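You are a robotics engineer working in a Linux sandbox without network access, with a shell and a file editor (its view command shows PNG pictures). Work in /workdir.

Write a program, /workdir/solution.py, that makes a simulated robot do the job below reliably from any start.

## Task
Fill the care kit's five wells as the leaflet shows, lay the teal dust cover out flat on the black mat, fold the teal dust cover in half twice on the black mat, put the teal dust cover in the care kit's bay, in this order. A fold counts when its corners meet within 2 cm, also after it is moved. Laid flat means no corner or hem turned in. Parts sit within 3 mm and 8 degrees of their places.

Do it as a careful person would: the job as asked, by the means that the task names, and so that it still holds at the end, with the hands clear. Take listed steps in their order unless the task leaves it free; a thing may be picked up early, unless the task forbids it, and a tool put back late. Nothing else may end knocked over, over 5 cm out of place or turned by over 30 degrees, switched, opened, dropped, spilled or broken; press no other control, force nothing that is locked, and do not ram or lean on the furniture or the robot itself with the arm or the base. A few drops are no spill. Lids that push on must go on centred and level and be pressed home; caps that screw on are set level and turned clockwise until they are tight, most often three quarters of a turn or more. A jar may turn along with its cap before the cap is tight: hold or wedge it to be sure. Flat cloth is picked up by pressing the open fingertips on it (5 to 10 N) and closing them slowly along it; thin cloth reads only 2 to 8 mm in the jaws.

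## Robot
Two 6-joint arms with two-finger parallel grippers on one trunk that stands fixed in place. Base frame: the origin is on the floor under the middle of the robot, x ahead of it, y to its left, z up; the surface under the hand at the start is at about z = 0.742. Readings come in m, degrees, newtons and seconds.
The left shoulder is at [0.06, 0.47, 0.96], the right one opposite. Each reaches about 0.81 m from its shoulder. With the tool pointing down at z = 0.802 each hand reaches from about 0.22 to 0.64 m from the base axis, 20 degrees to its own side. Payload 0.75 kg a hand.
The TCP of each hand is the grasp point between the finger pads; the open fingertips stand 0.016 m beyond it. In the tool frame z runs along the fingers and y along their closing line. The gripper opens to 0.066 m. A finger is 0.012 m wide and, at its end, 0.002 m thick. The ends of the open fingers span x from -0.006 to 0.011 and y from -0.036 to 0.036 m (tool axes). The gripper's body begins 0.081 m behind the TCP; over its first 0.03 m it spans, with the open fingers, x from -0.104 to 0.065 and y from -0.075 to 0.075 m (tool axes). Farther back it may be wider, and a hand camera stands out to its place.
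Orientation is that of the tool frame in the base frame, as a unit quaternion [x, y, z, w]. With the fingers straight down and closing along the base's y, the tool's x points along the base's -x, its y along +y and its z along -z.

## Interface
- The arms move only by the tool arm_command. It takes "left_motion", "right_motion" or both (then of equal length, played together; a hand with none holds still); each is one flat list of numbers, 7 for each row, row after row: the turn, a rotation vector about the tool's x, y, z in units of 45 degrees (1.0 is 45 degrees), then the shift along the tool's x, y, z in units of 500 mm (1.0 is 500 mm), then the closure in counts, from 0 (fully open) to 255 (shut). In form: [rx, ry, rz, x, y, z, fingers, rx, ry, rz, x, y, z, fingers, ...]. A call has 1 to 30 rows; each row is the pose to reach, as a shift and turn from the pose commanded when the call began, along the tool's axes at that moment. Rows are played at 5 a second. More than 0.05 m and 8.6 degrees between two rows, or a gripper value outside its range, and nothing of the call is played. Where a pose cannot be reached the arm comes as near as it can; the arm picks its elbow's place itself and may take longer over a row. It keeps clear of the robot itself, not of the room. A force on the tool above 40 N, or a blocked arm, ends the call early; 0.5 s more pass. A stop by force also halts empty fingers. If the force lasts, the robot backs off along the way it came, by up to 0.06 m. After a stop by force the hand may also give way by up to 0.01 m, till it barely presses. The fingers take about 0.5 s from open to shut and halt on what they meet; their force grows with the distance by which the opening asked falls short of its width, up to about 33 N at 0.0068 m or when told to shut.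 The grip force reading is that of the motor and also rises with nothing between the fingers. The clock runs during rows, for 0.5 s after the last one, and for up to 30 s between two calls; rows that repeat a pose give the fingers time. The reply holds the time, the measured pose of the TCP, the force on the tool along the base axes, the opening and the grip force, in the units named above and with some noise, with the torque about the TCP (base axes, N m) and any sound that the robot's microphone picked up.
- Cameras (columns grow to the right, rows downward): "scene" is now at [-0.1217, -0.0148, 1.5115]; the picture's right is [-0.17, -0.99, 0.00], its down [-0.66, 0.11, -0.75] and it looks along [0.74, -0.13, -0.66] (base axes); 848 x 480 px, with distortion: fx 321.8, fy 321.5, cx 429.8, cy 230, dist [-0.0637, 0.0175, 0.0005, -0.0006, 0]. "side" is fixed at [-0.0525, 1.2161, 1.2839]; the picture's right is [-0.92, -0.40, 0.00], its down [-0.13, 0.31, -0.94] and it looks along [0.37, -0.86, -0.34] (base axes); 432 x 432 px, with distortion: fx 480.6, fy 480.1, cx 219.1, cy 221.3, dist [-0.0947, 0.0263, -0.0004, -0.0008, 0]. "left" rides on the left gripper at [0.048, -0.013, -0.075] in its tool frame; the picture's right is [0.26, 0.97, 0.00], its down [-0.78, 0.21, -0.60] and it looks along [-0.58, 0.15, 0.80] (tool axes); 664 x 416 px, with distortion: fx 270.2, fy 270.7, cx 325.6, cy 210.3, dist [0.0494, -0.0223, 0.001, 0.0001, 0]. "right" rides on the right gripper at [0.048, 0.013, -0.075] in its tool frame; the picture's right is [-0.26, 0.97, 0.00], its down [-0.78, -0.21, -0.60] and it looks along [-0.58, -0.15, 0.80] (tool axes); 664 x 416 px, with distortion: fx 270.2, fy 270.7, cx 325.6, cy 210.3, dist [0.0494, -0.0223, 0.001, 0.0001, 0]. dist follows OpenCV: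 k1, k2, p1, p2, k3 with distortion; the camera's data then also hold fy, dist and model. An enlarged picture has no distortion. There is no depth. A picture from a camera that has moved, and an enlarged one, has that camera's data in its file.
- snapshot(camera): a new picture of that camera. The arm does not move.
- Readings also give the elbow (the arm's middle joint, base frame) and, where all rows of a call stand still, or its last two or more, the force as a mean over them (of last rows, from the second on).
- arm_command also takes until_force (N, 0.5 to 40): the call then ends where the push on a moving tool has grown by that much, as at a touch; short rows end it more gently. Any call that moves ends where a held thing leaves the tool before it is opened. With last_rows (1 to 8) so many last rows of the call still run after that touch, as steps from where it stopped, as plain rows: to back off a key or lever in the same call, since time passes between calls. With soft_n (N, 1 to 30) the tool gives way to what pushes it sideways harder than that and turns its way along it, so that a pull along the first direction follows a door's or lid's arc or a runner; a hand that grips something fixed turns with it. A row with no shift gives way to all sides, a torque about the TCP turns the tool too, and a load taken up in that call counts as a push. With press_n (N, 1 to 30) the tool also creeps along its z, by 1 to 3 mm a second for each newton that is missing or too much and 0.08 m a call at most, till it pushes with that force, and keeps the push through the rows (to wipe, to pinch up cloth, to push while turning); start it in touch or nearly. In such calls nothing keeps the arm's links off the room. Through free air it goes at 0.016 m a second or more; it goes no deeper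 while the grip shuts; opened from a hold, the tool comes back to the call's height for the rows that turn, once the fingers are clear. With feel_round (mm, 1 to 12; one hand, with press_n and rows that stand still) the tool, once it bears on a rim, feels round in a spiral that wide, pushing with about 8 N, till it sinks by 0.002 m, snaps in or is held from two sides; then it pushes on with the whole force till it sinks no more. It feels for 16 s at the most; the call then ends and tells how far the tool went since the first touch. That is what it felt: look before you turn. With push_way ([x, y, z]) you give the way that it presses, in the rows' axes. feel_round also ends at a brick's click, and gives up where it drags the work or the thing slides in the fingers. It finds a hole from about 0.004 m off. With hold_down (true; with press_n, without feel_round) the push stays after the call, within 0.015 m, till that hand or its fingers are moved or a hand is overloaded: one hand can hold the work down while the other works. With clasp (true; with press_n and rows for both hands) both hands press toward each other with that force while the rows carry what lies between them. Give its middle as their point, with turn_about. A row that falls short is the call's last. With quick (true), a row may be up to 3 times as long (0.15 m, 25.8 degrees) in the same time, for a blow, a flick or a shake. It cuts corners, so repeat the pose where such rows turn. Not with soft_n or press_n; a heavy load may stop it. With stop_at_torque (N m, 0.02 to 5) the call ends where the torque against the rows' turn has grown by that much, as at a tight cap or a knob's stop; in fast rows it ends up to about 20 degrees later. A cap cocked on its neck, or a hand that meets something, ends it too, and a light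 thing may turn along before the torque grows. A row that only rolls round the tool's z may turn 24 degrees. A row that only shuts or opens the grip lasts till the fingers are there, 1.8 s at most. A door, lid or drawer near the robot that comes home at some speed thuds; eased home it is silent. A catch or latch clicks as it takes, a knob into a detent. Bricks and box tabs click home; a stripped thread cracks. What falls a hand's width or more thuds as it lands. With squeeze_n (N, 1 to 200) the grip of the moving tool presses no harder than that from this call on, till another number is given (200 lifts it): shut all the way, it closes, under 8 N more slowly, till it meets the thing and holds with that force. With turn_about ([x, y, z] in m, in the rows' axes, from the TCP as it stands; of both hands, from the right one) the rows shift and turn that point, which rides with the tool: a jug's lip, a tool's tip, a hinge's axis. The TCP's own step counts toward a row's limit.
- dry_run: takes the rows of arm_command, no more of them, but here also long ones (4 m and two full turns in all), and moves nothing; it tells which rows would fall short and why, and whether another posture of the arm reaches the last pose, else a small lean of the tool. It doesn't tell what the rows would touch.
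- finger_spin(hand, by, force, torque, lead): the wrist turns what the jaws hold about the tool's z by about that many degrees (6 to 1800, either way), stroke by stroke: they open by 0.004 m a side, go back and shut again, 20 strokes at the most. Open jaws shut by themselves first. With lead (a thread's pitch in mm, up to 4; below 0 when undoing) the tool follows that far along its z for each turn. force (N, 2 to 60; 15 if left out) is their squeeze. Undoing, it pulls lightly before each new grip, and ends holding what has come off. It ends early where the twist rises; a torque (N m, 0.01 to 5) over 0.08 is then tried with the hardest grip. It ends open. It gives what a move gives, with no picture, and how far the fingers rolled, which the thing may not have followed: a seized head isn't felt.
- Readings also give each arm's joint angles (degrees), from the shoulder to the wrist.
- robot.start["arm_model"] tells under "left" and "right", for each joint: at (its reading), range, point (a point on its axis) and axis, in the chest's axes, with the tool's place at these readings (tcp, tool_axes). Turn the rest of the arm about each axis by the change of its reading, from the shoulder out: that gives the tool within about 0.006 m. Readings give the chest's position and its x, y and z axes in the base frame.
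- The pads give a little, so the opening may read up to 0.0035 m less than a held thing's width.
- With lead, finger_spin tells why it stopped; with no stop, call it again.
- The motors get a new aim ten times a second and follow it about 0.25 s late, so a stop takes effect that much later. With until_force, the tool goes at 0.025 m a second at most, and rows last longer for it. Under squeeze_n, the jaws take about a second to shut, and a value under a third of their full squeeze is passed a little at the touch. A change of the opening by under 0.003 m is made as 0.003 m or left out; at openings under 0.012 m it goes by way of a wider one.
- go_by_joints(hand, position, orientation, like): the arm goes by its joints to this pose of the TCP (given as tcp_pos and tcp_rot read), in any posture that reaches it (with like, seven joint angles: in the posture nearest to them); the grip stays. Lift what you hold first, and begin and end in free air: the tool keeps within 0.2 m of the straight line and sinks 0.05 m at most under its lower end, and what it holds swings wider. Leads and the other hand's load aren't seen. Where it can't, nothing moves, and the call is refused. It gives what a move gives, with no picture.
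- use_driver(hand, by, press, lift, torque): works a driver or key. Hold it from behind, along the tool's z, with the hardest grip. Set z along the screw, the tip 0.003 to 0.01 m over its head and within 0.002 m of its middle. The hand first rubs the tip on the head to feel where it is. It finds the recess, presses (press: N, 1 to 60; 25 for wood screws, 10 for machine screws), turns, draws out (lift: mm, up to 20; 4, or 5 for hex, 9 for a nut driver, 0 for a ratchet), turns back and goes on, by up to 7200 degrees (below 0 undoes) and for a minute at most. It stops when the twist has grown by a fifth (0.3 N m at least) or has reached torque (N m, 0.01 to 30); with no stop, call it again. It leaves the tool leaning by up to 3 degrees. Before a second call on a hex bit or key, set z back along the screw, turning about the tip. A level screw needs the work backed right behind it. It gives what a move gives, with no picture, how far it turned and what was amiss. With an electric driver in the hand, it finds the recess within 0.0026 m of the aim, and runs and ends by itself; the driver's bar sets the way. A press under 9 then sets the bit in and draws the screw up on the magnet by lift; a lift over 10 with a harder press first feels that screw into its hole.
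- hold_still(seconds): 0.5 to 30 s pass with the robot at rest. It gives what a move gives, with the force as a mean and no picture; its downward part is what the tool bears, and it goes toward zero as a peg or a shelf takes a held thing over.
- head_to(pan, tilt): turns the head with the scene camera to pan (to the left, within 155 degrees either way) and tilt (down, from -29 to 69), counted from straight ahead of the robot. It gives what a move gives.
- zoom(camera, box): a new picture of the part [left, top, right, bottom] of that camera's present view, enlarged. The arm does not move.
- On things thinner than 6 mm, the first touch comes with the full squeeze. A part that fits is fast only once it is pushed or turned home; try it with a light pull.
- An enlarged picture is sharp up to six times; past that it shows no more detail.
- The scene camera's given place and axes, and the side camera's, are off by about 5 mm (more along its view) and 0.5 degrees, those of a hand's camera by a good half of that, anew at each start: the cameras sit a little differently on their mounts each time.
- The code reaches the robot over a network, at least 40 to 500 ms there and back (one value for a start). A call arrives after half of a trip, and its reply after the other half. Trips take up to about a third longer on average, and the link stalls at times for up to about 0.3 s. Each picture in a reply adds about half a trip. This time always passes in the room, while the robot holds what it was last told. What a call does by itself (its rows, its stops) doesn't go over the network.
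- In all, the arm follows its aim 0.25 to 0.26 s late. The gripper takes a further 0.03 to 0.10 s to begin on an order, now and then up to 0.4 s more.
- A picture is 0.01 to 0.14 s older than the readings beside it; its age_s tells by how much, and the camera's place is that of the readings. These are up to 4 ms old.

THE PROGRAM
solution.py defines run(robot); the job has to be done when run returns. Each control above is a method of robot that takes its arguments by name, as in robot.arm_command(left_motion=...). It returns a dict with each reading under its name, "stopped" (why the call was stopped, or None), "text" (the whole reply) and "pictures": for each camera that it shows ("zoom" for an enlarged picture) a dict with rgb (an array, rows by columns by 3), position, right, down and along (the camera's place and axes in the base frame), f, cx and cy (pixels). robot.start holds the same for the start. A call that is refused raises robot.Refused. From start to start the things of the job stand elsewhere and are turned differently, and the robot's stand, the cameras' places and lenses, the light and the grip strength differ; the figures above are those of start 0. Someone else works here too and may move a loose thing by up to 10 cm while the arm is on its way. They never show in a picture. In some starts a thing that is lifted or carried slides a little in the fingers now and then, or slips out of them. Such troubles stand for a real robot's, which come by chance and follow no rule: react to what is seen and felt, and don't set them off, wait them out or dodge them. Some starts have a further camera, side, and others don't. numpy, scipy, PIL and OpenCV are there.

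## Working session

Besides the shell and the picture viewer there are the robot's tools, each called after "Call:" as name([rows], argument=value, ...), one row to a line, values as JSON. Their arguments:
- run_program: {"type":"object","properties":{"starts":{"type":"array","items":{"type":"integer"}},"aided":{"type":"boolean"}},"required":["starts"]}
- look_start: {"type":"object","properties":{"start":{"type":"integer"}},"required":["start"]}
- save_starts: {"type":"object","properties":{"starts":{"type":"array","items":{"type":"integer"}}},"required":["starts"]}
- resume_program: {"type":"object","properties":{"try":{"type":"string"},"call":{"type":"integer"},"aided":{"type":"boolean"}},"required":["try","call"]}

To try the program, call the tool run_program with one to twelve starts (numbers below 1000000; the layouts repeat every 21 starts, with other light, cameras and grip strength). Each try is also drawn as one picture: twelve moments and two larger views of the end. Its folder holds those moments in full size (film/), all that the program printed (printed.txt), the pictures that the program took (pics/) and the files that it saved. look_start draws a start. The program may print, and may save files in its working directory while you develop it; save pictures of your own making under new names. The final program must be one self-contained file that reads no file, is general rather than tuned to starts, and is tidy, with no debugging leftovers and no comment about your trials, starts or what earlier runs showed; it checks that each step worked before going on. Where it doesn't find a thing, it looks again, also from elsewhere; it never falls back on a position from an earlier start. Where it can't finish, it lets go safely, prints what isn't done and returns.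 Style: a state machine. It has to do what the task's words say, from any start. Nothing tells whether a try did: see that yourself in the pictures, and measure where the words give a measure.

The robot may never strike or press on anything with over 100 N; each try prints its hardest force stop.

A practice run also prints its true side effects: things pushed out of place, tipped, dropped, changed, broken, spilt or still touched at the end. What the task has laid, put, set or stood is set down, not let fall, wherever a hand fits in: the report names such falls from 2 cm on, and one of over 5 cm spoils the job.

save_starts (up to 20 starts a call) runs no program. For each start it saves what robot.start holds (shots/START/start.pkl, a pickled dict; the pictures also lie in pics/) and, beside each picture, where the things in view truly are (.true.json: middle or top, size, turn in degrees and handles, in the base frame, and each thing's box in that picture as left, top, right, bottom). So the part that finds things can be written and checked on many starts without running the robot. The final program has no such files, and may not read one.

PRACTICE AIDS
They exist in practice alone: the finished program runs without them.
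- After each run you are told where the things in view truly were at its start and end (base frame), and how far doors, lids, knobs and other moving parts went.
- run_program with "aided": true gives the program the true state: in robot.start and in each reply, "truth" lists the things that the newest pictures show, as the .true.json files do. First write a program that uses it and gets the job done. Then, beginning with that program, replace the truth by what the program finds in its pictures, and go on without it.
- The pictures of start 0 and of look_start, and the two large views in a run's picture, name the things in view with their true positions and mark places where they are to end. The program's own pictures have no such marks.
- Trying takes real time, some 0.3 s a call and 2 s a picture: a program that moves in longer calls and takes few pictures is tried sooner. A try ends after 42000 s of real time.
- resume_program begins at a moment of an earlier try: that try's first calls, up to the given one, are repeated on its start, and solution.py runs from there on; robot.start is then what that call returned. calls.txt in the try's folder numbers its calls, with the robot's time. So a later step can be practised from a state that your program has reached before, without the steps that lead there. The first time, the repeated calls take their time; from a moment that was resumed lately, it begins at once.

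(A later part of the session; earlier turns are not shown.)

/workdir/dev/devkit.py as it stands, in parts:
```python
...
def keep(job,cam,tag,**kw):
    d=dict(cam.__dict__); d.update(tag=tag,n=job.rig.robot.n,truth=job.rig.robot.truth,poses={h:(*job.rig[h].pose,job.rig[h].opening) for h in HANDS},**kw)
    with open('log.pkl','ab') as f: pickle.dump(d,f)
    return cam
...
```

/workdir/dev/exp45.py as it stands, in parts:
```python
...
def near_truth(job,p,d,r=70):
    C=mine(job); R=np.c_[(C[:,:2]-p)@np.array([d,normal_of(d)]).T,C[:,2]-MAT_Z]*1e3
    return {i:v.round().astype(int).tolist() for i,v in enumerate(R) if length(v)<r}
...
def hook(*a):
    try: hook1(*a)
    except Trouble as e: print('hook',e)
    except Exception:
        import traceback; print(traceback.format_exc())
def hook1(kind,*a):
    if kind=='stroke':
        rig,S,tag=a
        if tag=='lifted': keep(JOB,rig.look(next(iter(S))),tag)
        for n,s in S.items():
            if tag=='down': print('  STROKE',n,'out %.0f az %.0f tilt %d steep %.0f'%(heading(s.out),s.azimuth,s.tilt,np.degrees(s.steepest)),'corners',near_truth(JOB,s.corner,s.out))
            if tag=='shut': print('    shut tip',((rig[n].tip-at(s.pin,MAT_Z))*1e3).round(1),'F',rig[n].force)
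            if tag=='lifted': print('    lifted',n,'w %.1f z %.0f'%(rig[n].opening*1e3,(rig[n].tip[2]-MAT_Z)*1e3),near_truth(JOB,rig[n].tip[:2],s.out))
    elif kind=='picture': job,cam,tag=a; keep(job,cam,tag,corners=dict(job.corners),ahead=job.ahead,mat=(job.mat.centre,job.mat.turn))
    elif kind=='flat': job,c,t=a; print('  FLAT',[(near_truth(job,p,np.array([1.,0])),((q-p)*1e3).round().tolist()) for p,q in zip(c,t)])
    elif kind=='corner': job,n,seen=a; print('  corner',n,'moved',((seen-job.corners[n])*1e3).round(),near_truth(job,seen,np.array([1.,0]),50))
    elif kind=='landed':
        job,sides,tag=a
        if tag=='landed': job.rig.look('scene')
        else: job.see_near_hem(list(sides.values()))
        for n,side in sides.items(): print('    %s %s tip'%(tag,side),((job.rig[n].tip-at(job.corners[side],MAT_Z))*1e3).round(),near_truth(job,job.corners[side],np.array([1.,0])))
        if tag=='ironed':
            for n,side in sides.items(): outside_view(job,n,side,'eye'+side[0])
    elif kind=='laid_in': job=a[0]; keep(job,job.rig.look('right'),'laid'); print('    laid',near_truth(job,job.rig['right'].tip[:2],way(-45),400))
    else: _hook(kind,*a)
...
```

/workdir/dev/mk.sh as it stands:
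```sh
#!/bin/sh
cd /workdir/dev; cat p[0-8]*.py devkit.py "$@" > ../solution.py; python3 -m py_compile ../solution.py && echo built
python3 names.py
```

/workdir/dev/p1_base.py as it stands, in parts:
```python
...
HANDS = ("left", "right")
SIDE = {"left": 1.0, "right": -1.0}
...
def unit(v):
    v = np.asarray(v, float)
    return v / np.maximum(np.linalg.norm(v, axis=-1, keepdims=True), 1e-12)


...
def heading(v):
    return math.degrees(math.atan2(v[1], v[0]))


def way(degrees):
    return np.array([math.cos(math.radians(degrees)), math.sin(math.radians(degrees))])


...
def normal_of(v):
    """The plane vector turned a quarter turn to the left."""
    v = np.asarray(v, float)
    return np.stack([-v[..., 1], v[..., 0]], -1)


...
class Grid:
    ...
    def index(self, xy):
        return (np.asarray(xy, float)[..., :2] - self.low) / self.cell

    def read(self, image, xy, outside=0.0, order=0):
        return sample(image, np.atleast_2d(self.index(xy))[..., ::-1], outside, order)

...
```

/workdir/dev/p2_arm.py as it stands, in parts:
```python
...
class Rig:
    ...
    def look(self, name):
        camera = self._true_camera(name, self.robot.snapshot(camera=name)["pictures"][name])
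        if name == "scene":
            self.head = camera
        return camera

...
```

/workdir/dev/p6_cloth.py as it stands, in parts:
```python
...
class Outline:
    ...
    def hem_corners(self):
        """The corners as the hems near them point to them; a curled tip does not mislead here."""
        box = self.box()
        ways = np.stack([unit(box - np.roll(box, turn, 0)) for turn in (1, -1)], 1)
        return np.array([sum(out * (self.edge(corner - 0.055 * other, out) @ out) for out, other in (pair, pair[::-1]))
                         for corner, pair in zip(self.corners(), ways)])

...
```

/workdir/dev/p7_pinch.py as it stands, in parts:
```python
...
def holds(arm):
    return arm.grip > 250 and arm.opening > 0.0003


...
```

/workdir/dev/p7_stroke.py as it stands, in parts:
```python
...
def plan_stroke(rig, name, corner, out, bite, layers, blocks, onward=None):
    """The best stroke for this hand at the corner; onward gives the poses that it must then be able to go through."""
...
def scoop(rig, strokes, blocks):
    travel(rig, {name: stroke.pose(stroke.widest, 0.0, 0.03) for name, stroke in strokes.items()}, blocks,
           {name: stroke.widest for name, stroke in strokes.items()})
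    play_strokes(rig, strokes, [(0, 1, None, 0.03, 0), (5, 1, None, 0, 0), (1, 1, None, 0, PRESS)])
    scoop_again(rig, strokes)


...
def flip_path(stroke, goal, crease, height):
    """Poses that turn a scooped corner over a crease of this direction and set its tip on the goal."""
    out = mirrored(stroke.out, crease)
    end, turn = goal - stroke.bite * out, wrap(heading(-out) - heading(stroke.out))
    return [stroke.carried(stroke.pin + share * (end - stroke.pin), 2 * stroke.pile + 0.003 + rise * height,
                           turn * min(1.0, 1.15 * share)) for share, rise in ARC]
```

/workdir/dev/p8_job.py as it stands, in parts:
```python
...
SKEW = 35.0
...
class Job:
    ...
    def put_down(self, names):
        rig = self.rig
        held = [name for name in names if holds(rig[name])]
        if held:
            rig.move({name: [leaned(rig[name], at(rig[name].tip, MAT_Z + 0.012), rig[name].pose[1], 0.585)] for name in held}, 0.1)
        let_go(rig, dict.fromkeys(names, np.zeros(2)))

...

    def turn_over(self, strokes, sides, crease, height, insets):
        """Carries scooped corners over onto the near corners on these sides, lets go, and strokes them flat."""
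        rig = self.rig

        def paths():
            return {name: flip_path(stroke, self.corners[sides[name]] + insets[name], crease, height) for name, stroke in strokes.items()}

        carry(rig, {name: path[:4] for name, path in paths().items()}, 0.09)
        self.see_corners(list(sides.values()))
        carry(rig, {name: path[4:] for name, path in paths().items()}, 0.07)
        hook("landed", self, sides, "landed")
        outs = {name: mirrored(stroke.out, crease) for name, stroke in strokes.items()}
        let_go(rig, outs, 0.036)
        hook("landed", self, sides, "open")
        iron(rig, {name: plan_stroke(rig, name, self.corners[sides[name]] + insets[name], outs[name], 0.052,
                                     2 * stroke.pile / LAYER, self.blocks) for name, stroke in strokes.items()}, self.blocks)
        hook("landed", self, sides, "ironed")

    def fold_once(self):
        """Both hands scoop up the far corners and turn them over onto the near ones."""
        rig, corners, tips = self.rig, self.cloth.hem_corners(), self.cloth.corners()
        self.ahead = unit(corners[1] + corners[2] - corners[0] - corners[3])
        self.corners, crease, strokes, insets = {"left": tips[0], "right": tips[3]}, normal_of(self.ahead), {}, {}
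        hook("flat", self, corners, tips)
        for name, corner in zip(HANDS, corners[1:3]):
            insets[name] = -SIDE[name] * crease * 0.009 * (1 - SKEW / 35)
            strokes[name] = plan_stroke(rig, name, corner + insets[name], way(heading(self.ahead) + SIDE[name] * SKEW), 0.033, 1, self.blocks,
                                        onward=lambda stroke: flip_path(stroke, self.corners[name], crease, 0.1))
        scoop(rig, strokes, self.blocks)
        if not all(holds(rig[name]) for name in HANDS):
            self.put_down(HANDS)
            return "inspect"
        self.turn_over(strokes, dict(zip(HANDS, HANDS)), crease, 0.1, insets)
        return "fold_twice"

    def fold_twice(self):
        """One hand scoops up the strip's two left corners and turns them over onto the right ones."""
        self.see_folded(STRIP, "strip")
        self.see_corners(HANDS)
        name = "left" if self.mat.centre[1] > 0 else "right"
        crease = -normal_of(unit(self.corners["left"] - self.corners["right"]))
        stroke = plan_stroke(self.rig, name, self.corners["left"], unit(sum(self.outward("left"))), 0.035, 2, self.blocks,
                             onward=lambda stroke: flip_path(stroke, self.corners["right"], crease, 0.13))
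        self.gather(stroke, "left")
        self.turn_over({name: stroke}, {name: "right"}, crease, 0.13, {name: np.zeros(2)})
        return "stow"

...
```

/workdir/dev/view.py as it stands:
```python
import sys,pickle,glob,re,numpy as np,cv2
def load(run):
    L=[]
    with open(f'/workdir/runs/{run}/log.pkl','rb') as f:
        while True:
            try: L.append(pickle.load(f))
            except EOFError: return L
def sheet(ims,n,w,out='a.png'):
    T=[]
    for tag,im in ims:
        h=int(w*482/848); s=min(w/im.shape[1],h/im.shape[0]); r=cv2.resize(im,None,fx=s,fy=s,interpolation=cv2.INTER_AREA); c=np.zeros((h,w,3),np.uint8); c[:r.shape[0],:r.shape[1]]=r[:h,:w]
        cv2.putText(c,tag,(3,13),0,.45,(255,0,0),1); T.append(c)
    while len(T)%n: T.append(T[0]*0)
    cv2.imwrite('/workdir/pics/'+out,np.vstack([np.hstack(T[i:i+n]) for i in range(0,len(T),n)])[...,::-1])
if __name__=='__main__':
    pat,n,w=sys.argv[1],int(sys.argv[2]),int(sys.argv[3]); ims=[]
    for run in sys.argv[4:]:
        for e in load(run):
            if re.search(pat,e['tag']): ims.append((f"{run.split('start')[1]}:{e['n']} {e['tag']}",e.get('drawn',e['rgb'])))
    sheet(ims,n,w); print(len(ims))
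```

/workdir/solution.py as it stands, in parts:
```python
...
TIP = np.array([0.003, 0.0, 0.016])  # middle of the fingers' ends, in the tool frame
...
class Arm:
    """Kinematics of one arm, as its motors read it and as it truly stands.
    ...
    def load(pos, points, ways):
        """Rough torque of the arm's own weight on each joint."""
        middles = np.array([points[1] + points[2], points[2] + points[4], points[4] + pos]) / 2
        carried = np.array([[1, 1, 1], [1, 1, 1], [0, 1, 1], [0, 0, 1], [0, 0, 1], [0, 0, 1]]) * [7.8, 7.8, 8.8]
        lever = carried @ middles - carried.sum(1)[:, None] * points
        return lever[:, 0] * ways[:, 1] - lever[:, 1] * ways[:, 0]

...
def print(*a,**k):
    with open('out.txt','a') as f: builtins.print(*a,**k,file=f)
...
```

```bash
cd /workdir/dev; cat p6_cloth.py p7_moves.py
```

```text
# ---------------------------------------------------------------- seeing the cloth

CLOTH = np.array([0.30, 0.44])  # along x and y, once it is laid out
STRIP, PACKET = CLOTH / [2, 1], CLOTH / 2
HEM_SPAN, DIAGONAL_SPAN = 0.422, 0.485  # between two pinches, when the cloth is taut
CLOTH_Z = MAT_Z + 0.0012

Tip = collections.namedtuple("Tip", "point inward angle clutter")


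def teal(camera):
    """Mask of the cloth's colour."""
    red, green, blue = cv2.split(cv2.GaussianBlur(camera.rgb.astype(np.float32), (0, 0), 0.8))
    cyan = np.minimum(green, blue)
    return (cyan - red > 0.24 * cyan + 4) & (abs(green - blue) < 0.55 * (np.maximum(green, blue) - red))


def dark_lines(camera, mask):
    """The thin shadows that hems and folds throw on the cloth below them, from 0 to 1."""
    value = cv2.GaussianBlur(np.log(camera.rgb[..., 1:].astype(np.float32).mean(2) + 3), (0, 0), 1.0)
    xx, yy, xy = (cv2.Sobel(value, -1, dx, dy, ksize=3) / 4 for dx, dy in ((2, 0), (0, 2), (1, 1)))
    ridge = (xx + yy) / 2 + np.hypot((xx - yy) / 2, xy)
    within = cv2.erode(mask.astype(np.uint8), np.ones((5, 5), np.uint8)) > 0
    grain = max(float(np.median(ridge[within])), 0.002) if within.any() else 1.0
    return cv2.dilate(np.clip(ridge / (3 * grain) - 1, 0, 1) * within, np.ones((3, 3), np.uint8))


class Outline:
    """The cloth's silhouette and the lines within it, laid onto the mat's plane."""

    def __init__(self, camera, contour, z):
        self.cut_off = bool(((contour < 2) | (contour > camera.size - 3)).any())
        points = camera.ground(ndimage.gaussian_filter1d(contour, 1.0, axis=0, mode="wrap"), z)[:, :2]
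        if cv2.contourArea(points.astype(np.float32), True) < 0:
            points = points[::-1]
        closed = np.vstack([points, points[:1]])
        run = np.r_[0, np.cumsum(length(np.diff(closed, axis=0)))]
        marks = np.arange(0, run[-1], 0.001)
        self.points = np.c_[np.interp(marks, run, closed[:, 0]), np.interp(marks, run, closed[:, 1])]
        self.area = cv2.contourArea(points.astype(np.float32))
        self.grid = Grid(points.min(0) - 0.06, points.max(0) + 0.06, 0.001)
        self.mask = self.grid.fill(points)
        self.centre = self.grid.xy[self.mask].mean(0)
        self.depth = self.grid.cell * (ndimage.distance_transform_edt(self.mask) - ndimage.distance_transform_edt(~self.mask))
        seen = cv2.fillPoly(np.zeros(camera.rgb.shape[:2], np.uint8), [contour.astype(np.int32)], 1)
        self.lines = self.grid.view(camera, z, dark_lines(camera, seen))
        self.tips = self.find_tips()

    def inside(self, xy):
        """How far inside the silhouette these points lie; below zero outside."""
        return self.grid.read(self.depth, xy, -0.06, 1)

    def find_tips(self):
        """The places where the silhouette comes to a point."""
        def opening_angle(reach):
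            ahead, behind = (np.roll(self.points, k, 0) - self.points for k in (-reach, reach))
            angle = np.arctan2((normal_of(ahead) * behind).sum(1), (ahead * behind).sum(1)) % (2 * np.pi)
            return np.degrees(angle), unit(unit(ahead) + unit(behind))

        wide, inward = opening_angle(25)
        angle = 0.6 * wide + 0.4 * opening_angle(8)[0]
        tips = []
        for i in np.flatnonzero((angle == ndimage.minimum_filter1d(angle, 51, mode="wrap")) & (angle < 150)):
            near = self.mask & (length(self.grid.xy - self.points[i]) < 0.035)
            tips.append(Tip(self.points[i], inward[i], angle[i], float(self.lines[near].mean()) if near.any() else 1.0))
        return tips

    def hem_between(self, start, end):
        """The likeliest hem from one point to another: the share of it that shows, and its length."""
        along, offsets = np.linspace(start, end, int(length(end - start) / 0.004)), np.arange(-0.06, 0.0601, 0.002)
        step = length(along[1] - along[0])
        places = along[:, None] + offsets[:, None] * normal_of(unit(end - start))
        shows = np.maximum(self.grid.read(self.lines, places, 0.0, 1), abs(self.inside(places)) < 0.003)
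        moves = np.arange(-2, 3)
        detour = 2 * (np.hypot(1, moves * 0.002 / step) - 1)
        cost, origins = abs(offsets) * 1000, []
        for row in shows[1:]:
            options = np.array([np.roll(np.r_[cost, [1e3] * 2], move)[:-2] for move in moves]) + detour[:, None]
            origins.append(moves[options.argmin(0)])
            cost = options.min(0) + 1 - row
        path = [int(np.argmin(cost + abs(offsets) * 1000))]
        for origin in reversed(origins):
            path.append(path[-1] - origin[path[-1]])
        path = np.array(path[::-1])
        rise = np.diff(ndimage.gaussian_filter1d(offsets[path], 2, mode="nearest"))
        return float(shows[np.arange(len(path)), path].mean()), float(np.hypot(step, rise).sum())

    def long_hems(self):
        """Pairs of tips that look like the ends of a long hem, as (doubt, left tip, right tip), best first."""
        found = []
        for one, two in itertools.combinations([tip for tip in self.tips if tip.angle < 135], 2):
            if CLOTH[1] - 0.09 < length(one.point - two.point) < CLOTH[1] + 0.025:
                share, span = self.hem_between(one.point, two.point)
                ends = sum(2 * tip.clutter + max(0.0, tip.angle - 100) / 100 for tip in (one, two))
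                far_side = (one.point[0] + two.point[0]) / 2 > self.centre[0] + 0.02
                doubt = 4 * (1 - share) + 20 * max(0.0, abs(span - CLOTH[1] + 0.005) - 0.01) + ends + 0.3 * far_side
                found.append((doubt, *sorted((one, two), key=lambda tip: -tip.point[1])))
        return sorted(found, key=lambda hem: hem[0])

    def box(self):
        """Corners of the tightest rectangle: near left, far left, far right, near right."""
        corners = cv2.boxPoints(cv2.minAreaRect(self.points.astype(np.float32))).astype(float)
        return corners[[np.argmax(corners @ way(direction)) for direction in (135, 45, -45, -135)]]

    def rectangle(self):
        """Middle of the tightest rectangle, the direction of its long sides, and its width and length."""
        middle, sides, turn = cv2.minAreaRect(self.points.astype(np.float32))
        return np.array(middle), way(turn if sides[0] > sides[1] else turn + 90), np.sort(sides)

    def edge(self, point, direction):
        """Where the silhouette ends along the direction, near this point."""
        steps = np.arange(-0.05, 0.05, 0.0005)
        within = steps[self.inside(point + steps[:, None] * direction) > 0]
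        if not len(within):
            raise Trouble("the dust cover does not lie as it should")
        return point + direction * within.max()

    def corners(self):
        """The silhouette's outermost points toward the corners of its box."""
        box = self.box()
        outward = unit(box - np.roll(box, 1, 0)) + unit(box - np.roll(box, -1, 0))
        return self.points[np.argmax(self.points @ outward.T, 0)]

    def hem_corners(self):
        """The corners as the hems near them point to them; a curled tip does not mislead here."""
        box = self.box()
        ways = np.stack([unit(box - np.roll(box, turn, 0)) for turn in (1, -1)], 1)
        return np.array([sum(out * (self.edge(corner - 0.055 * other, out) @ out) for out, other in (pair, pair[::-1]))
                         for corner, pair in zip(self.corners(), ways)])

    def outer_corner(self, near, along, out):
        """Where the outermost of the stacked hems meet, near this point; along and out are their outward ways."""
        end = self.edge(near - 0.04 * out, along) @ along
        flank = self.points[(abs(self.points @ along - end + 0.012) < 0.02) & (abs((self.points - near) @ out) < 0.06)]
        if not len(flank):
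            raise Trouble("the dust cover does not lie as it should")
        return along * end + out * (flank @ out).max()

    def tip_at(self, point):
        near = self.grid.xy[self.mask & (length(self.grid.xy - point) < 0.035)]
        return Tip(point, unit(near.mean(0) - point), 360 * len(near) * self.grid.cell ** 2 / (math.pi * 0.035 ** 2), 0.0)

    def bite(self, spot, jaw_way, widest):
        """Middle and opening of jaws that close through the spot: astride the cloth, or else across its nearer edge."""
        steps, direction = np.arange(-0.06, 0.0601, 0.001), way(jaw_way)
        lines = spot + steps[:, None, None] * direction + np.array([[-0.006], [0.0], [0.006]]) * normal_of(direction)
        free = (self.inside(lines) < 0).all(1)
        low, high = max(steps[free & (steps < 0)], default=-0.06), min(steps[free & (steps > 0)], default=0.06)
        if high - low < 0.052:
            return spot + direction * (low + high) / 2, min(high - low + 0.018, 0.064)
        edge, sign = (low, 1) if -low < high else (high, -1)
        return spot + direction * (edge + sign * (widest / 2 - 0.007)), widest


def find_cloth(camera, z=CLOTH_Z):
    mask = cv2.morphologyEx(teal(camera).astype(np.uint8), cv2.MORPH_OPEN, np.ones((2, 2), np.uint8))
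    mask = cv2.morphologyEx(mask, cv2.MORPH_CLOSE, np.ones((3, 3), np.uint8))
    contours = [c[:, 0].astype(float) for c in cv2.findContours(mask, cv2.RETR_EXTERNAL, cv2.CHAIN_APPROX_NONE)[0]
                if len(c) > 20]
    contours = [c for c in contours if (camera.ray(c)[:, 2] < -0.2).all() and camera.ground(c, z)[:, 0].min() < 0.8]
    if not contours:
        return None
    outline = Outline(camera, max(contours, key=lambda c: cv2.contourArea(c.astype(np.float32))), z)
    return outline if outline.area > 0.003 else None

# ---------------------------------------------------------------- handling the containers

SQUEEZE = 24.0

# the hand, how high on the item and how deep it grips, its axes there and at the goal, the goal, and whether that is a well
Move = collections.namedtuple("Move", "name height depth take put goal packs")


def swing_onto(start, end):
    """The shortest turn that takes one direction onto another."""
    normal = cross(start, end)
    return rot(unit(normal) * math.atan2(length(normal), start @ end))


def stands(place):
    return place.axis[2] > 0.8


def grip_pose(place, axes, height, depth):
    """The pose in which the fingers reach so deep past the item's axis, at this height on it."""
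    return tip_pose(place.foot + height * place.axis + depth * axes[:, 2], axes)


def best_grip(arm, place, tilt, height, depth, opening, blocks):
    """The best axes for a hand that is tilted so far against the item's axis: (cost, axes) or None."""
    options, frame = [], swing_onto(UP, place.axis)
    for azimuth in heading(place.axis) + np.arange(0, 360, 15):
        axes = frame @ attitude(azimuth, tilt)
        pose = grip_pose(place, axes, height, depth)
        swing, stretch = wrap(azimuth_of(axes) - arm.bearing(pose[0])), arm.stretch(*pose)
        if axes[2, 2] < -0.55 and abs(axes[2, 1]) < 0.2 and abs(swing) < 140 and 0.24 < stretch < 0.583:
            gap = hand_gap(pose, opening, blocks)
            if gap > 0.003:
                view = least_gap(blocks, np.linspace(place.foot, pose[0] + axes @ CAMERA_PLACE + 0.03 * UP, 12))
                cost = (8 * (1 + axes[2, 2]) + (swing / 90) ** 2 + 60 * max(stretch - 0.565, 0)
                        + 200 * max(0.016 - gap, 0) + 150 * np.clip(0.012 - view, 0, 0.02))
                options.append((cost, axes, pose))
    for cost, axes, pose in sorted(options, key=lambda option: option[0]):
        q = arm.posture(*pose)
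        if q is not None and abs(q[5]) < 2.6 and q[4] > 0.3 and forearm_gap(arm, q, blocks) > 0.01:
            return cost, axes
    return None


def clear_opening(item, packs=False):
    return min(2 * item.radius + (0.009 if packs else 0.022), FULL_OPENING)


def plan_move(arms, item, place, goal, blocks, packs=False):
    """The best way for one of these arms to take the item from its place to the goal; or None."""
    if stands(place):
        tilts, height, depth = range(0, 30 if packs else 50, 10), item.grip, 0.007
    else:
        tilts = (-45, 45, -36, 36, -54, 54) if stands(goal) else (-90, 90, -70, 70, -55, 55)
        height, depth = item.height / 2, min(item.radius - 0.004, 0.01)
    moves = []
    for arm, tilt in itertools.product(arms, tilts):
        take = best_grip(arm, place, tilt, height, depth, clear_opening(item), blocks)
        put = take and best_grip(arm, goal, tilt, height, depth, clear_opening(item, packs), blocks)
        if put:
            moves.append((take[0] + put[0], Move(arm.name, height, depth, take[1], put[1], goal, packs)))
    return min(moves, key=lambda move: move[0])[1] if moves else None


def grips(arm, item):
    return abs(arm.opening - 2 * item.radius + 0.001) < 0.006


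class Load:
    """An item in a hand: its place in the tool's frame, and how its near side looks from the hand camera."""

    def __init__(self, arm, item, place, camera):
        self.arm, self.item = arm, item
        pos, axes = arm.pose
        self.foot, self.axis = (place.foot - pos) @ axes * [1, 0, 1], unit(place.axis @ axes * [1, 0, 1])
        self.facing = unit(cross(cross(self.axis, CAMERA_PLACE - self.foot), self.axis))
        self.marks = self.markings(camera, self.foot, self.axis, self.facing)

    @property
    def place(self):
        pos, axes = self.arm.pose
        return Place(pos + axes @ self.foot, axes @ self.axis)

    @property
    def points(self):
        return hull_points(self.item, Place(self.foot, self.axis))

    def held(self):
        return grips(self.arm, self.item)

    def pose_for(self, place, axes):
        """The tool's pose, with axes near these, that brings the item to this place."""
        axes = swing_onto(axes @ self.axis, place.axis) @ axes
        return place.foot - axes @ self.foot, axes

    def markings(self, camera, feet, axis, facing):
        """The changes of shade along lines up the item's near side, for each of these places of its foot."""
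        pos, axes = self.arm.pose
        angles = np.radians(np.linspace(-50, 50, 15))[:, None, None]
        lines = (self.item.radius * (np.cos(angles) * facing + np.sin(angles) * cross(axis, facing))
                 + np.outer(np.arange(0.003, self.item.rings[-1][0] + 0.004, 0.001), axis))
        shades = sample(np.log(camera.rgb.min(2) + 20.0), camera.pixel(pos + (feet[..., None, None, :] + lines) @ axes.T), 0.0)
        changes = np.tanh(8 * ndimage.gaussian_filter1d(shades, 1.0, order=1, mode="nearest"))
        return unit(changes.reshape(*feet.shape[:-1], -1))

    def review(self, camera):
        """Finds out from the hand's picture how the item has slid in the fingers; True if it has swung in them."""
        options, slides, pivot = [], np.arange(-0.024, 0.0241, 0.0005), TIP - [0.0, 0.0, 0.007]
        for swing in (degrees for degrees in range(-45, 46) if not 0 < abs(degrees) < 5):
            turn = rot([0.0, math.radians(swing), 0.0])
            feet = pivot + (self.foot - pivot + np.outer(slides, self.axis)) @ turn.T
            match = self.markings(camera, feet, turn @ self.axis, turn @ self.facing) @ self.marks - 3 * abs(slides)
            options.append((match.max() - 0.12 * bool(swing), feet[match.argmax()], turn, swing))
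        match, foot, turn, swing = max(options, key=lambda option: option[0])
        hook("review", self, match, foot, swing)
        if match > 0.4:
            self.foot, self.axis, self.facing = foot, turn @ self.axis, turn @ self.facing
        return match > 0.4 and swing != 0
```

```bash
cd /workdir/dev; cat off.py; cat mock45.py | head -60; grep -n "0.106\|0.13, " ../solution.py | head
```

```text
# offline helpers: loads the program's parts and logged pictures
import glob,sys,pickle
for fn in sorted(glob.glob('/workdir/dev/p[0-8]*.py')): exec(compile(open(fn).read(),fn,'exec'))
np.set_printoptions(precision=4,suppress=True,linewidth=200)
from view import load,sheet
def cam_of(e):
    c=Camera.__new__(Camera); c.__dict__.update({k:v for k,v in e.items() if k in('rgb','pos','axes','focal','centre','lens','size','mount','q','opening')}); return c
def tr(e,n='cover'):
    for t in e['truth'] or []:
        if n in t['name']: return t
def mark(im,cam,xy,col,r=3,z=None):
    for p in np.atleast_2d(xy):
        u=cam.pixel(p if len(p)==3 else at(p,z or CLOTH_Z)); cv2.circle(im,(int(round(u[0])),int(round(u[1]))),r,col,-1 if r<3 else 1)
from mock import *
G=off.__dict__
import builtins
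from mockq import report
G['print']=lambda *a,**k:None
Job.see_corners=lambda *a:None; Job.left_behind=lambda *a:False; Job.see_kit=lambda *a:None; Job.see_folded=lambda s,*a:s.park()
_p=G['plan_stroke']
def ps(*a,**k):
    t=time.time(); s=_p(*a,**k); builtins.print('      %s out %.0f az %.0f tilt %d steep %.0f (%.1fs)'%(s.arm.name,heading(s.out),wrap(s.azimuth),s.tilt,np.degrees(s.steepest),time.time()-t)); return s
import time; G['plan_stroke']=ps
for skew in (35.,0.):
  G['SKEW']=skew
  for c in eval(sys.argv[1]):
    m,job=make(0,c); builtins.print('=====',c,skew,flush=True); job.cloth=find_cloth(top_camera(rect(.315,.62,c-.22,c+.22),c))
    for s in ('fold_once','fold_twice','stow'):
        k0=len(m.trace)
        try: getattr(job,s)()
        except Trouble as e: builtins.print('   TROUBLE',e); job.park()
        report(m,job,k0,s)
2148:        self.carry_pair([(middle[0] / 2 + 0.19, (middle[1] + y) / 2, 0.99, apart, 75), (x - 0.13, y, 1.1, apart, 65),
2163:            (0.097, 0.757, 58, 1), (0.106, 0.752, 58, 1))], 0.11)
2269:        self.turn_over({name: stroke}, {name: "right"}, crease, 0.13, {name: np.zeros(2)})
```

```bash
cd /workdir/dev; python3 - <<'E'
from off import *
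L=load('095_start4')
for e in L:
    if e['tag'] in('hung','inspect'): print(e['n'],e['tag'],{h:(p[0]+p[1]@TIP).round(3) for h,p in e['poses'].items()})
st=pickle.load(open('/workdir/shots/4/start.pkl','rb')); a=Arm('left',st)
import glob
s=st['pictures']['scene']; d=pickle.load(open('cache/cal_%.1f_%.1f_%.1f.pkl'%(s['f'],s['cx'],s['cy']),'rb')); a.fit=d['left']; print(d['mat'])
f=open('/workdir/runs/095_start4/joints.pkl','rb')
while True:
    try: j=pickle.load(f)
    except EOFError: break
    if 93<=j['n']<=100: a.q=j['left'][1]; print(j['n'],j['ok'],a.tip)
E
grep -n "def lay_out" -A8 ../solution.py
```

```text
66 inspect {'left': array([0.304, 0.611, 1.043]), 'right': array([ 0.301, -0.609,  1.043])}
77 inspect {'left': array([0.305, 0.606, 1.043]), 'right': array([ 0.303, -0.608,  1.046])}
87 inspect {'left': array([0.301, 0.609, 1.043]), 'right': array([ 0.3  , -0.607,  1.042])}
96 hung {'left': array([0.207, 0.132, 1.011]), 'right': array([ 0.208, -0.29 ,  1.012])}
101 inspect {'left': array([0.303, 0.607, 1.043]), 'right': array([ 0.304, -0.609,  1.042])}
113 inspect {'left': array([0.301, 0.609, 1.044]), 'right': array([ 0.302, -0.61 ,  1.043])}
124 hung {'left': array([0.208, 0.107, 1.011]), 'right': array([ 0.207, -0.264,  1.01 ])}
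129 inspect {'left': array([0.304, 0.609, 1.043]), 'right': array([ 0.302, -0.609,  1.044])}
150 hung {'left': array([0.209, 0.193, 1.01 ]), 'right': array([ 0.207, -0.29 ,  1.01 ])}
155 inspect {'left': array([0.302, 0.61 , 1.043]), 'right': array([ 0.302, -0.608,  1.043])}
(array([ 0.4824, -0.0839]), np.float64(-0.02047885249824256))
93 True [0.2716 0.1263 1.0983]
94 True [0.2718 0.132  1.0984]
95 True [0.2068 0.1318 1.0109]
97 True [0.5842 0.1328 0.7543]
98 True [0.5808 0.1363 0.7503]
99 True [0.5825 0.1718 0.8125]
100 True [0.3031 0.607  1.0432]
2140:    def lay_out(self):
2141-        """Draws the cloth taut between the hands, lets it down before the table, and trails it over the edge onto the mat.
2142-
2143-        Held by a long hem, it lands flat; held by opposite corners, it lands with a long hem on top.
2144-        """
2145-        rig, (x, y) = self.rig, self.mat.centre + [np.interp(self.mat.centre[1], [-0.18, -0.1], [-0.012, 0]), self.span / 2 - 0.206]
2146-        left, right = (rig[name].tip for name in HANDS)
2147-        middle, apart = (left + right) / 2, min(length(left - right), self.span - 0.01)
2148-        self.carry_pair([(middle[0] / 2 + 0.19, (middle[1] + y) / 2, 0.99, apart, 75), (x - 0.13, y, 1.1, apart, 65),
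```

```bash
cd /workdir; for r in runs/085_* runs/086_start[0-3]; do echo $r; grep -A3 '^LAID' $r/out.txt | grep 'LAID\|SEE' | cut -c1-170 | head -6; done | head -60; grep -n "0.106\|0.112\|0\.1[0-9]*, 0.75" dev/old_p8_085.txt dev/old_p8_X.txt
```

```text
runs/085_start0
LAID roll 0 [([-0.0, 16.0, 1.0], 1.9), ([2.0, 30.0, 20.0], 2.3)]
SEE inspect 45 open 0.53 top 0.779 [[0.336, 0.036, 0.743], [0.557, -0.104, 0.77], [0.33, 0.209, 0.743], [0.556, 0.401, 0.748]] sides [0.263 0.388 0.297 0.426] diag [0.173
LAID roll 0 [([-0.0, 8.0, -6.0], 1.9), ([0.0, 3.0, 8.0], 6.7)]
SEE inspect 74 open 0.95 top 0.770 [[0.335, -0.104, 0.743], [0.614, -0.086, 0.745], [0.601, 0.332, 0.77], [0.307, 0.334, 0.744]] sides [0.28  0.419 0.295 0.439] diag [0.5
runs/085_start1
runs/085_start10
LAID roll 45 [([-54.0, -19.0, -4.0], 2.4), ([-1.0, -1.0, 21.0], 1.4)]
SEE inspect 41 open 0.75 top 0.761 [[0.491, 0.173, 0.751], [0.384, 0.224, 0.741], [0.295, -0.203, 0.743], [0.544, -0.237, 0.757]] sides [0.119 0.436 0.252 0.413] diag [0.
LAID roll 45 [([-2.0, 1.0, -2.0], 1.4), ([-3.0, 3.0, -2.0], 1.4)]
SEE inspect 56 open 0.99 top 0.765 [[0.325, 0.155, 0.743], [0.622, 0.135, 0.765], [0.606, -0.291, 0.755], [0.31, -0.277, 0.755]] sides [0.298 0.426 0.296 0.432] diag [0.5
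LAID roll 45 [([-4.0, 11.0, 10.0], 2.0), ([-20.0, -2.0, -3.0], 2.0)]
SEE inspect 71 open 0.89 top 0.762 [[0.58, 0.14, 0.76], [0.324, 0.134, 0.743], [0.342, -0.304, 0.743], [0.585, -0.282, 0.758]] sides [0.257 0.438 0.244 0.422] diag [0.504
runs/085_start11
LAID roll 45 [([0.0, 15.0, -1.0], 1.3), ([-20.0, -8.0, -7.0], 1.7)]
SEE inspect 42 open 0.56 top 0.776 [[0.306, 0.039, 0.743], [0.55, 0.21, 0.753], [0.313, -0.145, 0.743], [0.583, -0.257, 0.771]] sides [0.298 0.427 0.294 0.406] diag [0.18
LAID roll 45 [([10.0, 3.0, 29.0], 1.8), ([-7.0, 11.0, 3.0], 1.8)]
SEE inspect 58 open 0.97 top 0.754 [[0.329, 0.137, 0.743], [0.63, 0.135, 0.75], [0.639, -0.29, 0.754], [0.332, -0.299, 0.743]] sides [0.301 0.425 0.307 0.436] diag [0.528
LAID roll 45 [([0.0, 7.0, 13.0], 1.5), ([-0.0, 1.0, 1.0], 0.8)]
SEE inspect 73 open 0.97 top 0.765 [[0.64, 0.13, 0.747], [0.341, 0.149, 0.743], [0.312, -0.286, 0.743], [0.607, -0.283, 0.765]] sides [0.3   0.436 0.296 0.415] diag [0.53
runs/085_start14
LAID roll 0 [([0.0, 13.0, 5.0], 2.0), ([-4.0, 17.0, -8.0], 1.5)]
SEE inspect 39 open 0.56 top 0.776 [[0.308, 0.053, 0.743], [0.562, 0.211, 0.746], [0.306, -0.133, 0.743], [0.547, -0.301, 0.75]] sides [0.299 0.429 0.294 0.427] diag [0.1
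LAID roll 0 [([0.0, 9.0, 2.0], 2.0), ([-1.0, 14.0, 0.0], 1.8)]
SEE inspect 60 open 0.96 top 0.767 [[0.614, 0.119, 0.756], [0.304, 0.123, 0.743], [0.334, -0.314, 0.743], [0.628, -0.292, 0.767]] sides [0.31  0.438 0.296 0.411] diag [0.
LAID roll 0 [([-0.0, 6.0, -1.0], 1.1), ([-0.0, 6.0, 15.0], 0.7)]
SEE inspect 75 open 0.94 top 0.759 [[0.304, 0.152, 0.746], [0.6, 0.139, 0.755], [0.613, -0.27, 0.748], [0.3, -0.284, 0.743]] sides [0.296 0.409 0.313 0.436] diag [0.523 0
runs/085_start15
LAID roll 45 [([-15.0, -17.0, 4.0], 2.6), ([-1.0, 4.0, -4.0], 2.1)]
SEE inspect 51 open 0.55 top 0.770 [[0.359, 0.273, 0.743], [0.541, 0.376, 0.763], [0.316, 0.068, 0.744], [0.544, -0.082, 0.757]] sides [0.21  0.382 0.273 0.401] diag [0.2
LAID roll 45 [([-9.0, 8.0, -3.0], 2.3), ([10.0, -2.0, 38.0], 1.8)]
SEE inspect 68 open 0.97 top 0.773 [[0.615, 0.334, 0.773], [0.336, 0.343, 0.743], [0.324, -0.092, 0.743], [0.639, -0.086, 0.753]] sides [0.281 0.435 0.315 0.421] diag [0.
LAID roll 45 [([-12.0, 20.0, 14.0], 2.9), ([1.0, 6.0, 18.0], 2.6)]
runs/085_start16
LAID roll 0 [([-0.0, 13.0, -3.0], 1.9), ([0.0, 14.0, -4.0], 2.7)]
SEE inspect 42 open 0.56 top 0.774 [[0.312, 0.033, 0.747], [0.546, 0.205, 0.75], [0.311, -0.138, 0.743], [0.557, -0.296, 0.753]] sides [0.29  0.416 0.293 0.41 ] diag [0.1
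LAID roll 0 [([-0.0, 11.0, 12.0], 1.9), ([-0.0, 9.0, 3.0], 1.6)]
SEE inspect 63 open 0.97 top 0.757 [[0.626, 0.141, 0.747], [0.315, 0.158, 0.743], [0.311, -0.28, 0.743], [0.61, -0.281, 0.744]] sides [0.311 0.438 0.299 0.422] diag [0.52
LAID roll 0 [([-1.0, -0.0, 2.0], 0.8), ([0.0, 8.0, 9.0], 1.1)]
SEE inspect 78 open 0.96 top 0.761 [[0.321, 0.153, 0.749], [0.628, 0.133, 0.761], [0.6, -0.288, 0.756], [0.314, -0.279, 0.755]] sides [0.308 0.422 0.286 0.432] diag [0.52
runs/085_start2
LAID roll 45 [([1.0, 13.0, 5.0], 0.8), ([2.0, 9.0, -4.0], 2.2)]
SEE inspect 54 open 0.45 top 0.783 [[0.324, -0.246, 0.743], [0.562, -0.397, 0.743], [0.477, -0.17, 0.758], [0.553, 0.095, 0.771]] sides [0.282 0.243 0.276 0.412] diag [0.
LAID roll 45 [([3.0, 15.0, 35.0], 1.8), ([-2.0, 6.0, 2.0], 3.5)]
SEE inspect 71 open 0.97 top 0.763 [[0.615, -0.371, 0.755], [0.317, -0.364, 0.763], [0.339, 0.068, 0.743], [0.642, 0.048, 0.743]] sides [0.298 0.433 0.304 0.42 ] diag [0.
LAID roll 45 [([-9.0, 5.0, 8.0], 2.0), ([9.0, 6.0, 23.0], 1.3)]
runs/085_start3
LAID roll 45 [([1.0, 19.0, 4.0], 1.8), ([-1.0, 5.0, -4.0], 1.6)]
SEE inspect 38 open 0.57 top 0.771 [[0.331, 0.054, 0.758], [0.559, 0.22, 0.75], [0.313, -0.128, 0.744], [0.548, -0.278, 0.76]] sides [0.282 0.426 0.279 0.397] diag [0.183
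LAID roll 45 [([1.0, 8.0, 17.0], 2.5), ([-1.0, 9.0, 19.0], 1.8)]
SEE inspect 74 open 0.53 top 0.779 [[0.382, 0.088, 0.747], [0.566, 0.214, 0.762], [0.327, -0.13, 0.743], [0.577, -0.223, 0.754]] sides [0.224 0.419 0.267 0.367] diag [0.2
LAID roll 45 [([9.0, -7.0, 13.0], 2.3), ([-1.0, 11.0, 1.0], 0.7)]
runs/085_start5
runs/085_start6
LAID roll 0 [([-1.0, 18.0, 1.0], 1.9), ([1.0, 11.0, 8.0], 1.6)]
SEE inspect 52 open 0.57 top 0.779 [[0.324, 0.048, 0.743], [0.578, -0.095, 0.762], [0.323, 0.226, 0.743], [0.558, 0.408, 0.75]] sides [0.292 0.41  0.297 0.429] diag [0.17
LAID roll 0 [([1.0, 10.0, -3.0], 1.8), ([1.0, -4.0, 19.0], 1.3)]
SEE inspect 70 open 0.96 top 0.759 [[0.303, -0.089, 0.743], [0.617, -0.078, 0.743], [0.612, 0.338, 0.756], [0.313, 0.348, 0.743]] sides [0.314 0.416 0.299 0.437] diag [0.
LAID roll 0 [([1.0, 4.0, -2.0], 0.9), ([-2.0, 9.0, -1.0], 0.9)]
SEE inspect 85 open 0.96 top 0.765 [[0.617, -0.086, 0.756], [0.314, -0.081, 0.758], [0.312, 0.35, 0.743], [0.597, 0.328, 0.765]] sides [0.303 0.431 0.287 0.415] diag [0.5
dev/old_p8_085.txt:514:            (-0.18, 0.95, 60, 0.15), (-0.08, 0.865, 60, 0.4), (0.02, 0.8, 60, 0.7), (0.075, 0.77, DIP, 0.9), (0.103, 0.757, DIP, 1),
dev/old_p8_085.txt:515:            (0.112, 0.752, DIP, 1))], 0.11)
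dev/old_p8_X.txt:515:            (-0.18, 0.95, 58, 0.15), (-0.08, 0.865, 54, 0.5), (0.02, 0.805, 50, 0.85), (0.075, 0.78, DIP, 1), (0.106, 0.0, DIP, 1))], 0.11)
```

View /workdir/runs/095_start4/film.png

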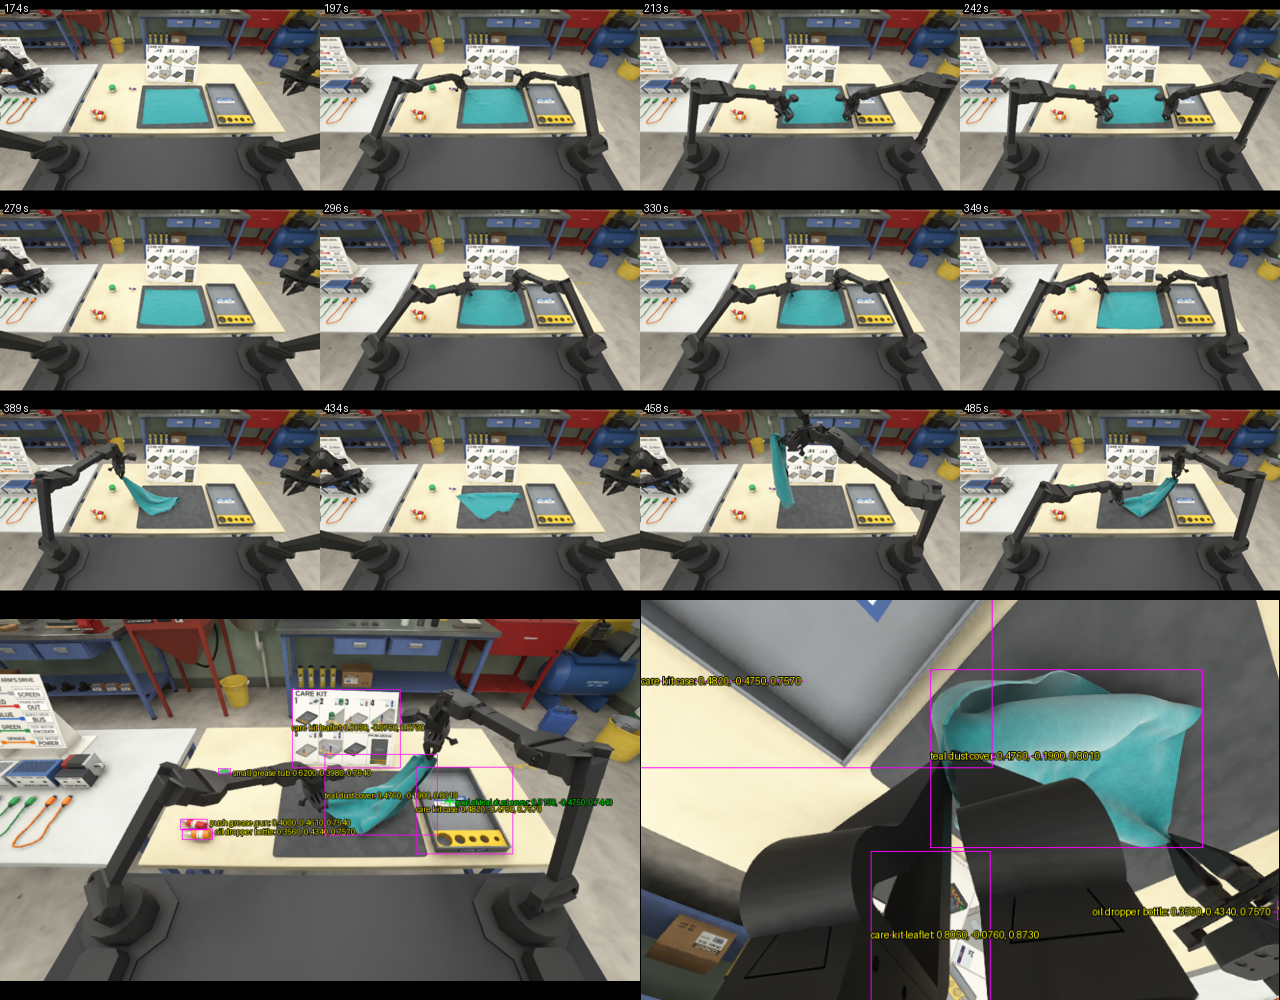

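```bash
cd /workdir/dev; python3 - <<'E'
s=open('p8_job.py').read()
old=s[s.index("    def fold_once(self):"):s.index("    def fold_twice(self):")]
new='''    def fold_once(self):
        """Both hands scoop up the far corners and turn them over onto the near ones."""
        rig, corners, tips = self.rig, self.cloth.hem_corners(), self.cloth.corners()
        self.ahead = unit(corners[1] + corners[2] - corners[0] - corners[3])
        self.corners, crease, strokes = {"left": tips[0], "right": tips[3]}, normal_of(self.ahead), {}
        hook("flat", self, corners, tips)
        far = dict(zip(HANDS, corners[1:3]))
        for _ in range(4):
            fresh = {name: plan_stroke(rig, name, corner, way(heading(self.ahead) + SIDE[name] * SKEW), 0.033, 1, self.blocks,
                                       lambda stroke: flip_path(stroke, self.corners[name], crease, 0.1))
                     for name, corner in far.items()}
            scoop(rig, fresh, self.blocks)
            strokes.update(fresh)
            far = {name: stroke.corner - 0.012 * stroke.out for name, stroke in fresh.items() if not holds(stroke.arm)}
            if not far:
                self.turn_over(strokes, dict(zip(HANDS, HANDS)), crease, 0.1)
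                return "fold_twice"
        self.put_down(HANDS)
        return "inspect"

'''
s=s.replace(old,new)
s=s.replace("def turn_over(self, strokes, sides, crease, height, insets):","def turn_over(self, strokes, sides, crease, height):")
s=s.replace("self.corners[sides[name]] + insets[name]","self.corners[sides[name]]").replace(', 0.13, {name: np.zeros(2)})',', 0.13)')
open('p8_job.py','w').write(s)
s=open('exp45.py').read()
s=s.replace("""        if tag=='lifted': keep(JOB,rig.look(next(iter(S))),tag)
""","""        if tag in('lifted','shut'):
            for n in S: keep(JOB,rig.look(n),tag+n[0])
""")
s=s.replace("'F',rig[n].force)","'w %.1f'%(rig[n].opening*1e3),near_truth(JOB,s.pin,s.out))")
open('exp45.py','w').write(s)
s=open('mock45.py').read().replace("(35.,0.)","(35.,)"); open('mock45.py','w').write(s)
E
./mk.sh exp45.py; timeout 300 python3 -u mock45.py "(-.08,)" 2>&1 | tail -12
```

```text
built
undefined []
===== -0.08 35.0
      left out 35 az -55 tilt 28 steep 6 (0.1s)
      right out -35 az 55 tilt 16 steep 6 (0.2s)
      left out 145 az -125 tilt 0 steep 12 (0.2s)
      right out -137 az -47 tilt -16 steep 12 (0.3s)
   fold_once t44 gap 0 betw 100 deck 0.040 right left dq4 0.16 q5 0.71 q6 1.34 q4 0.44 lean 28 right dq4 0.11 q5 0.56 q6 1.63 q4 0.39 lean 19
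      right out 143 az 53 tilt 32 steep 12 (0.1s)
      right out -151 az 119 tilt -24 steep 24 (0.5s)
   fold_twice t94 gap 9 betw 100 deck 0.023 right left dq4 0.00 q5 1.01 q6 1.28 q4 0.00 lean 0 right dq4 0.10 q5 0.57 q6 1.62 q4 0.55 lean 33
      right out -127 az -37 tilt -16 steep 18 (0.5s)
   stow t128 gap 4 betw 100 deck 0.039 right left dq4 0.00 q5 1.55 q6 0.00 q4 0.00 lean 0 right dq4 0.25 q5 0.52 q6 1.27 q4 0.90 lean 24
```

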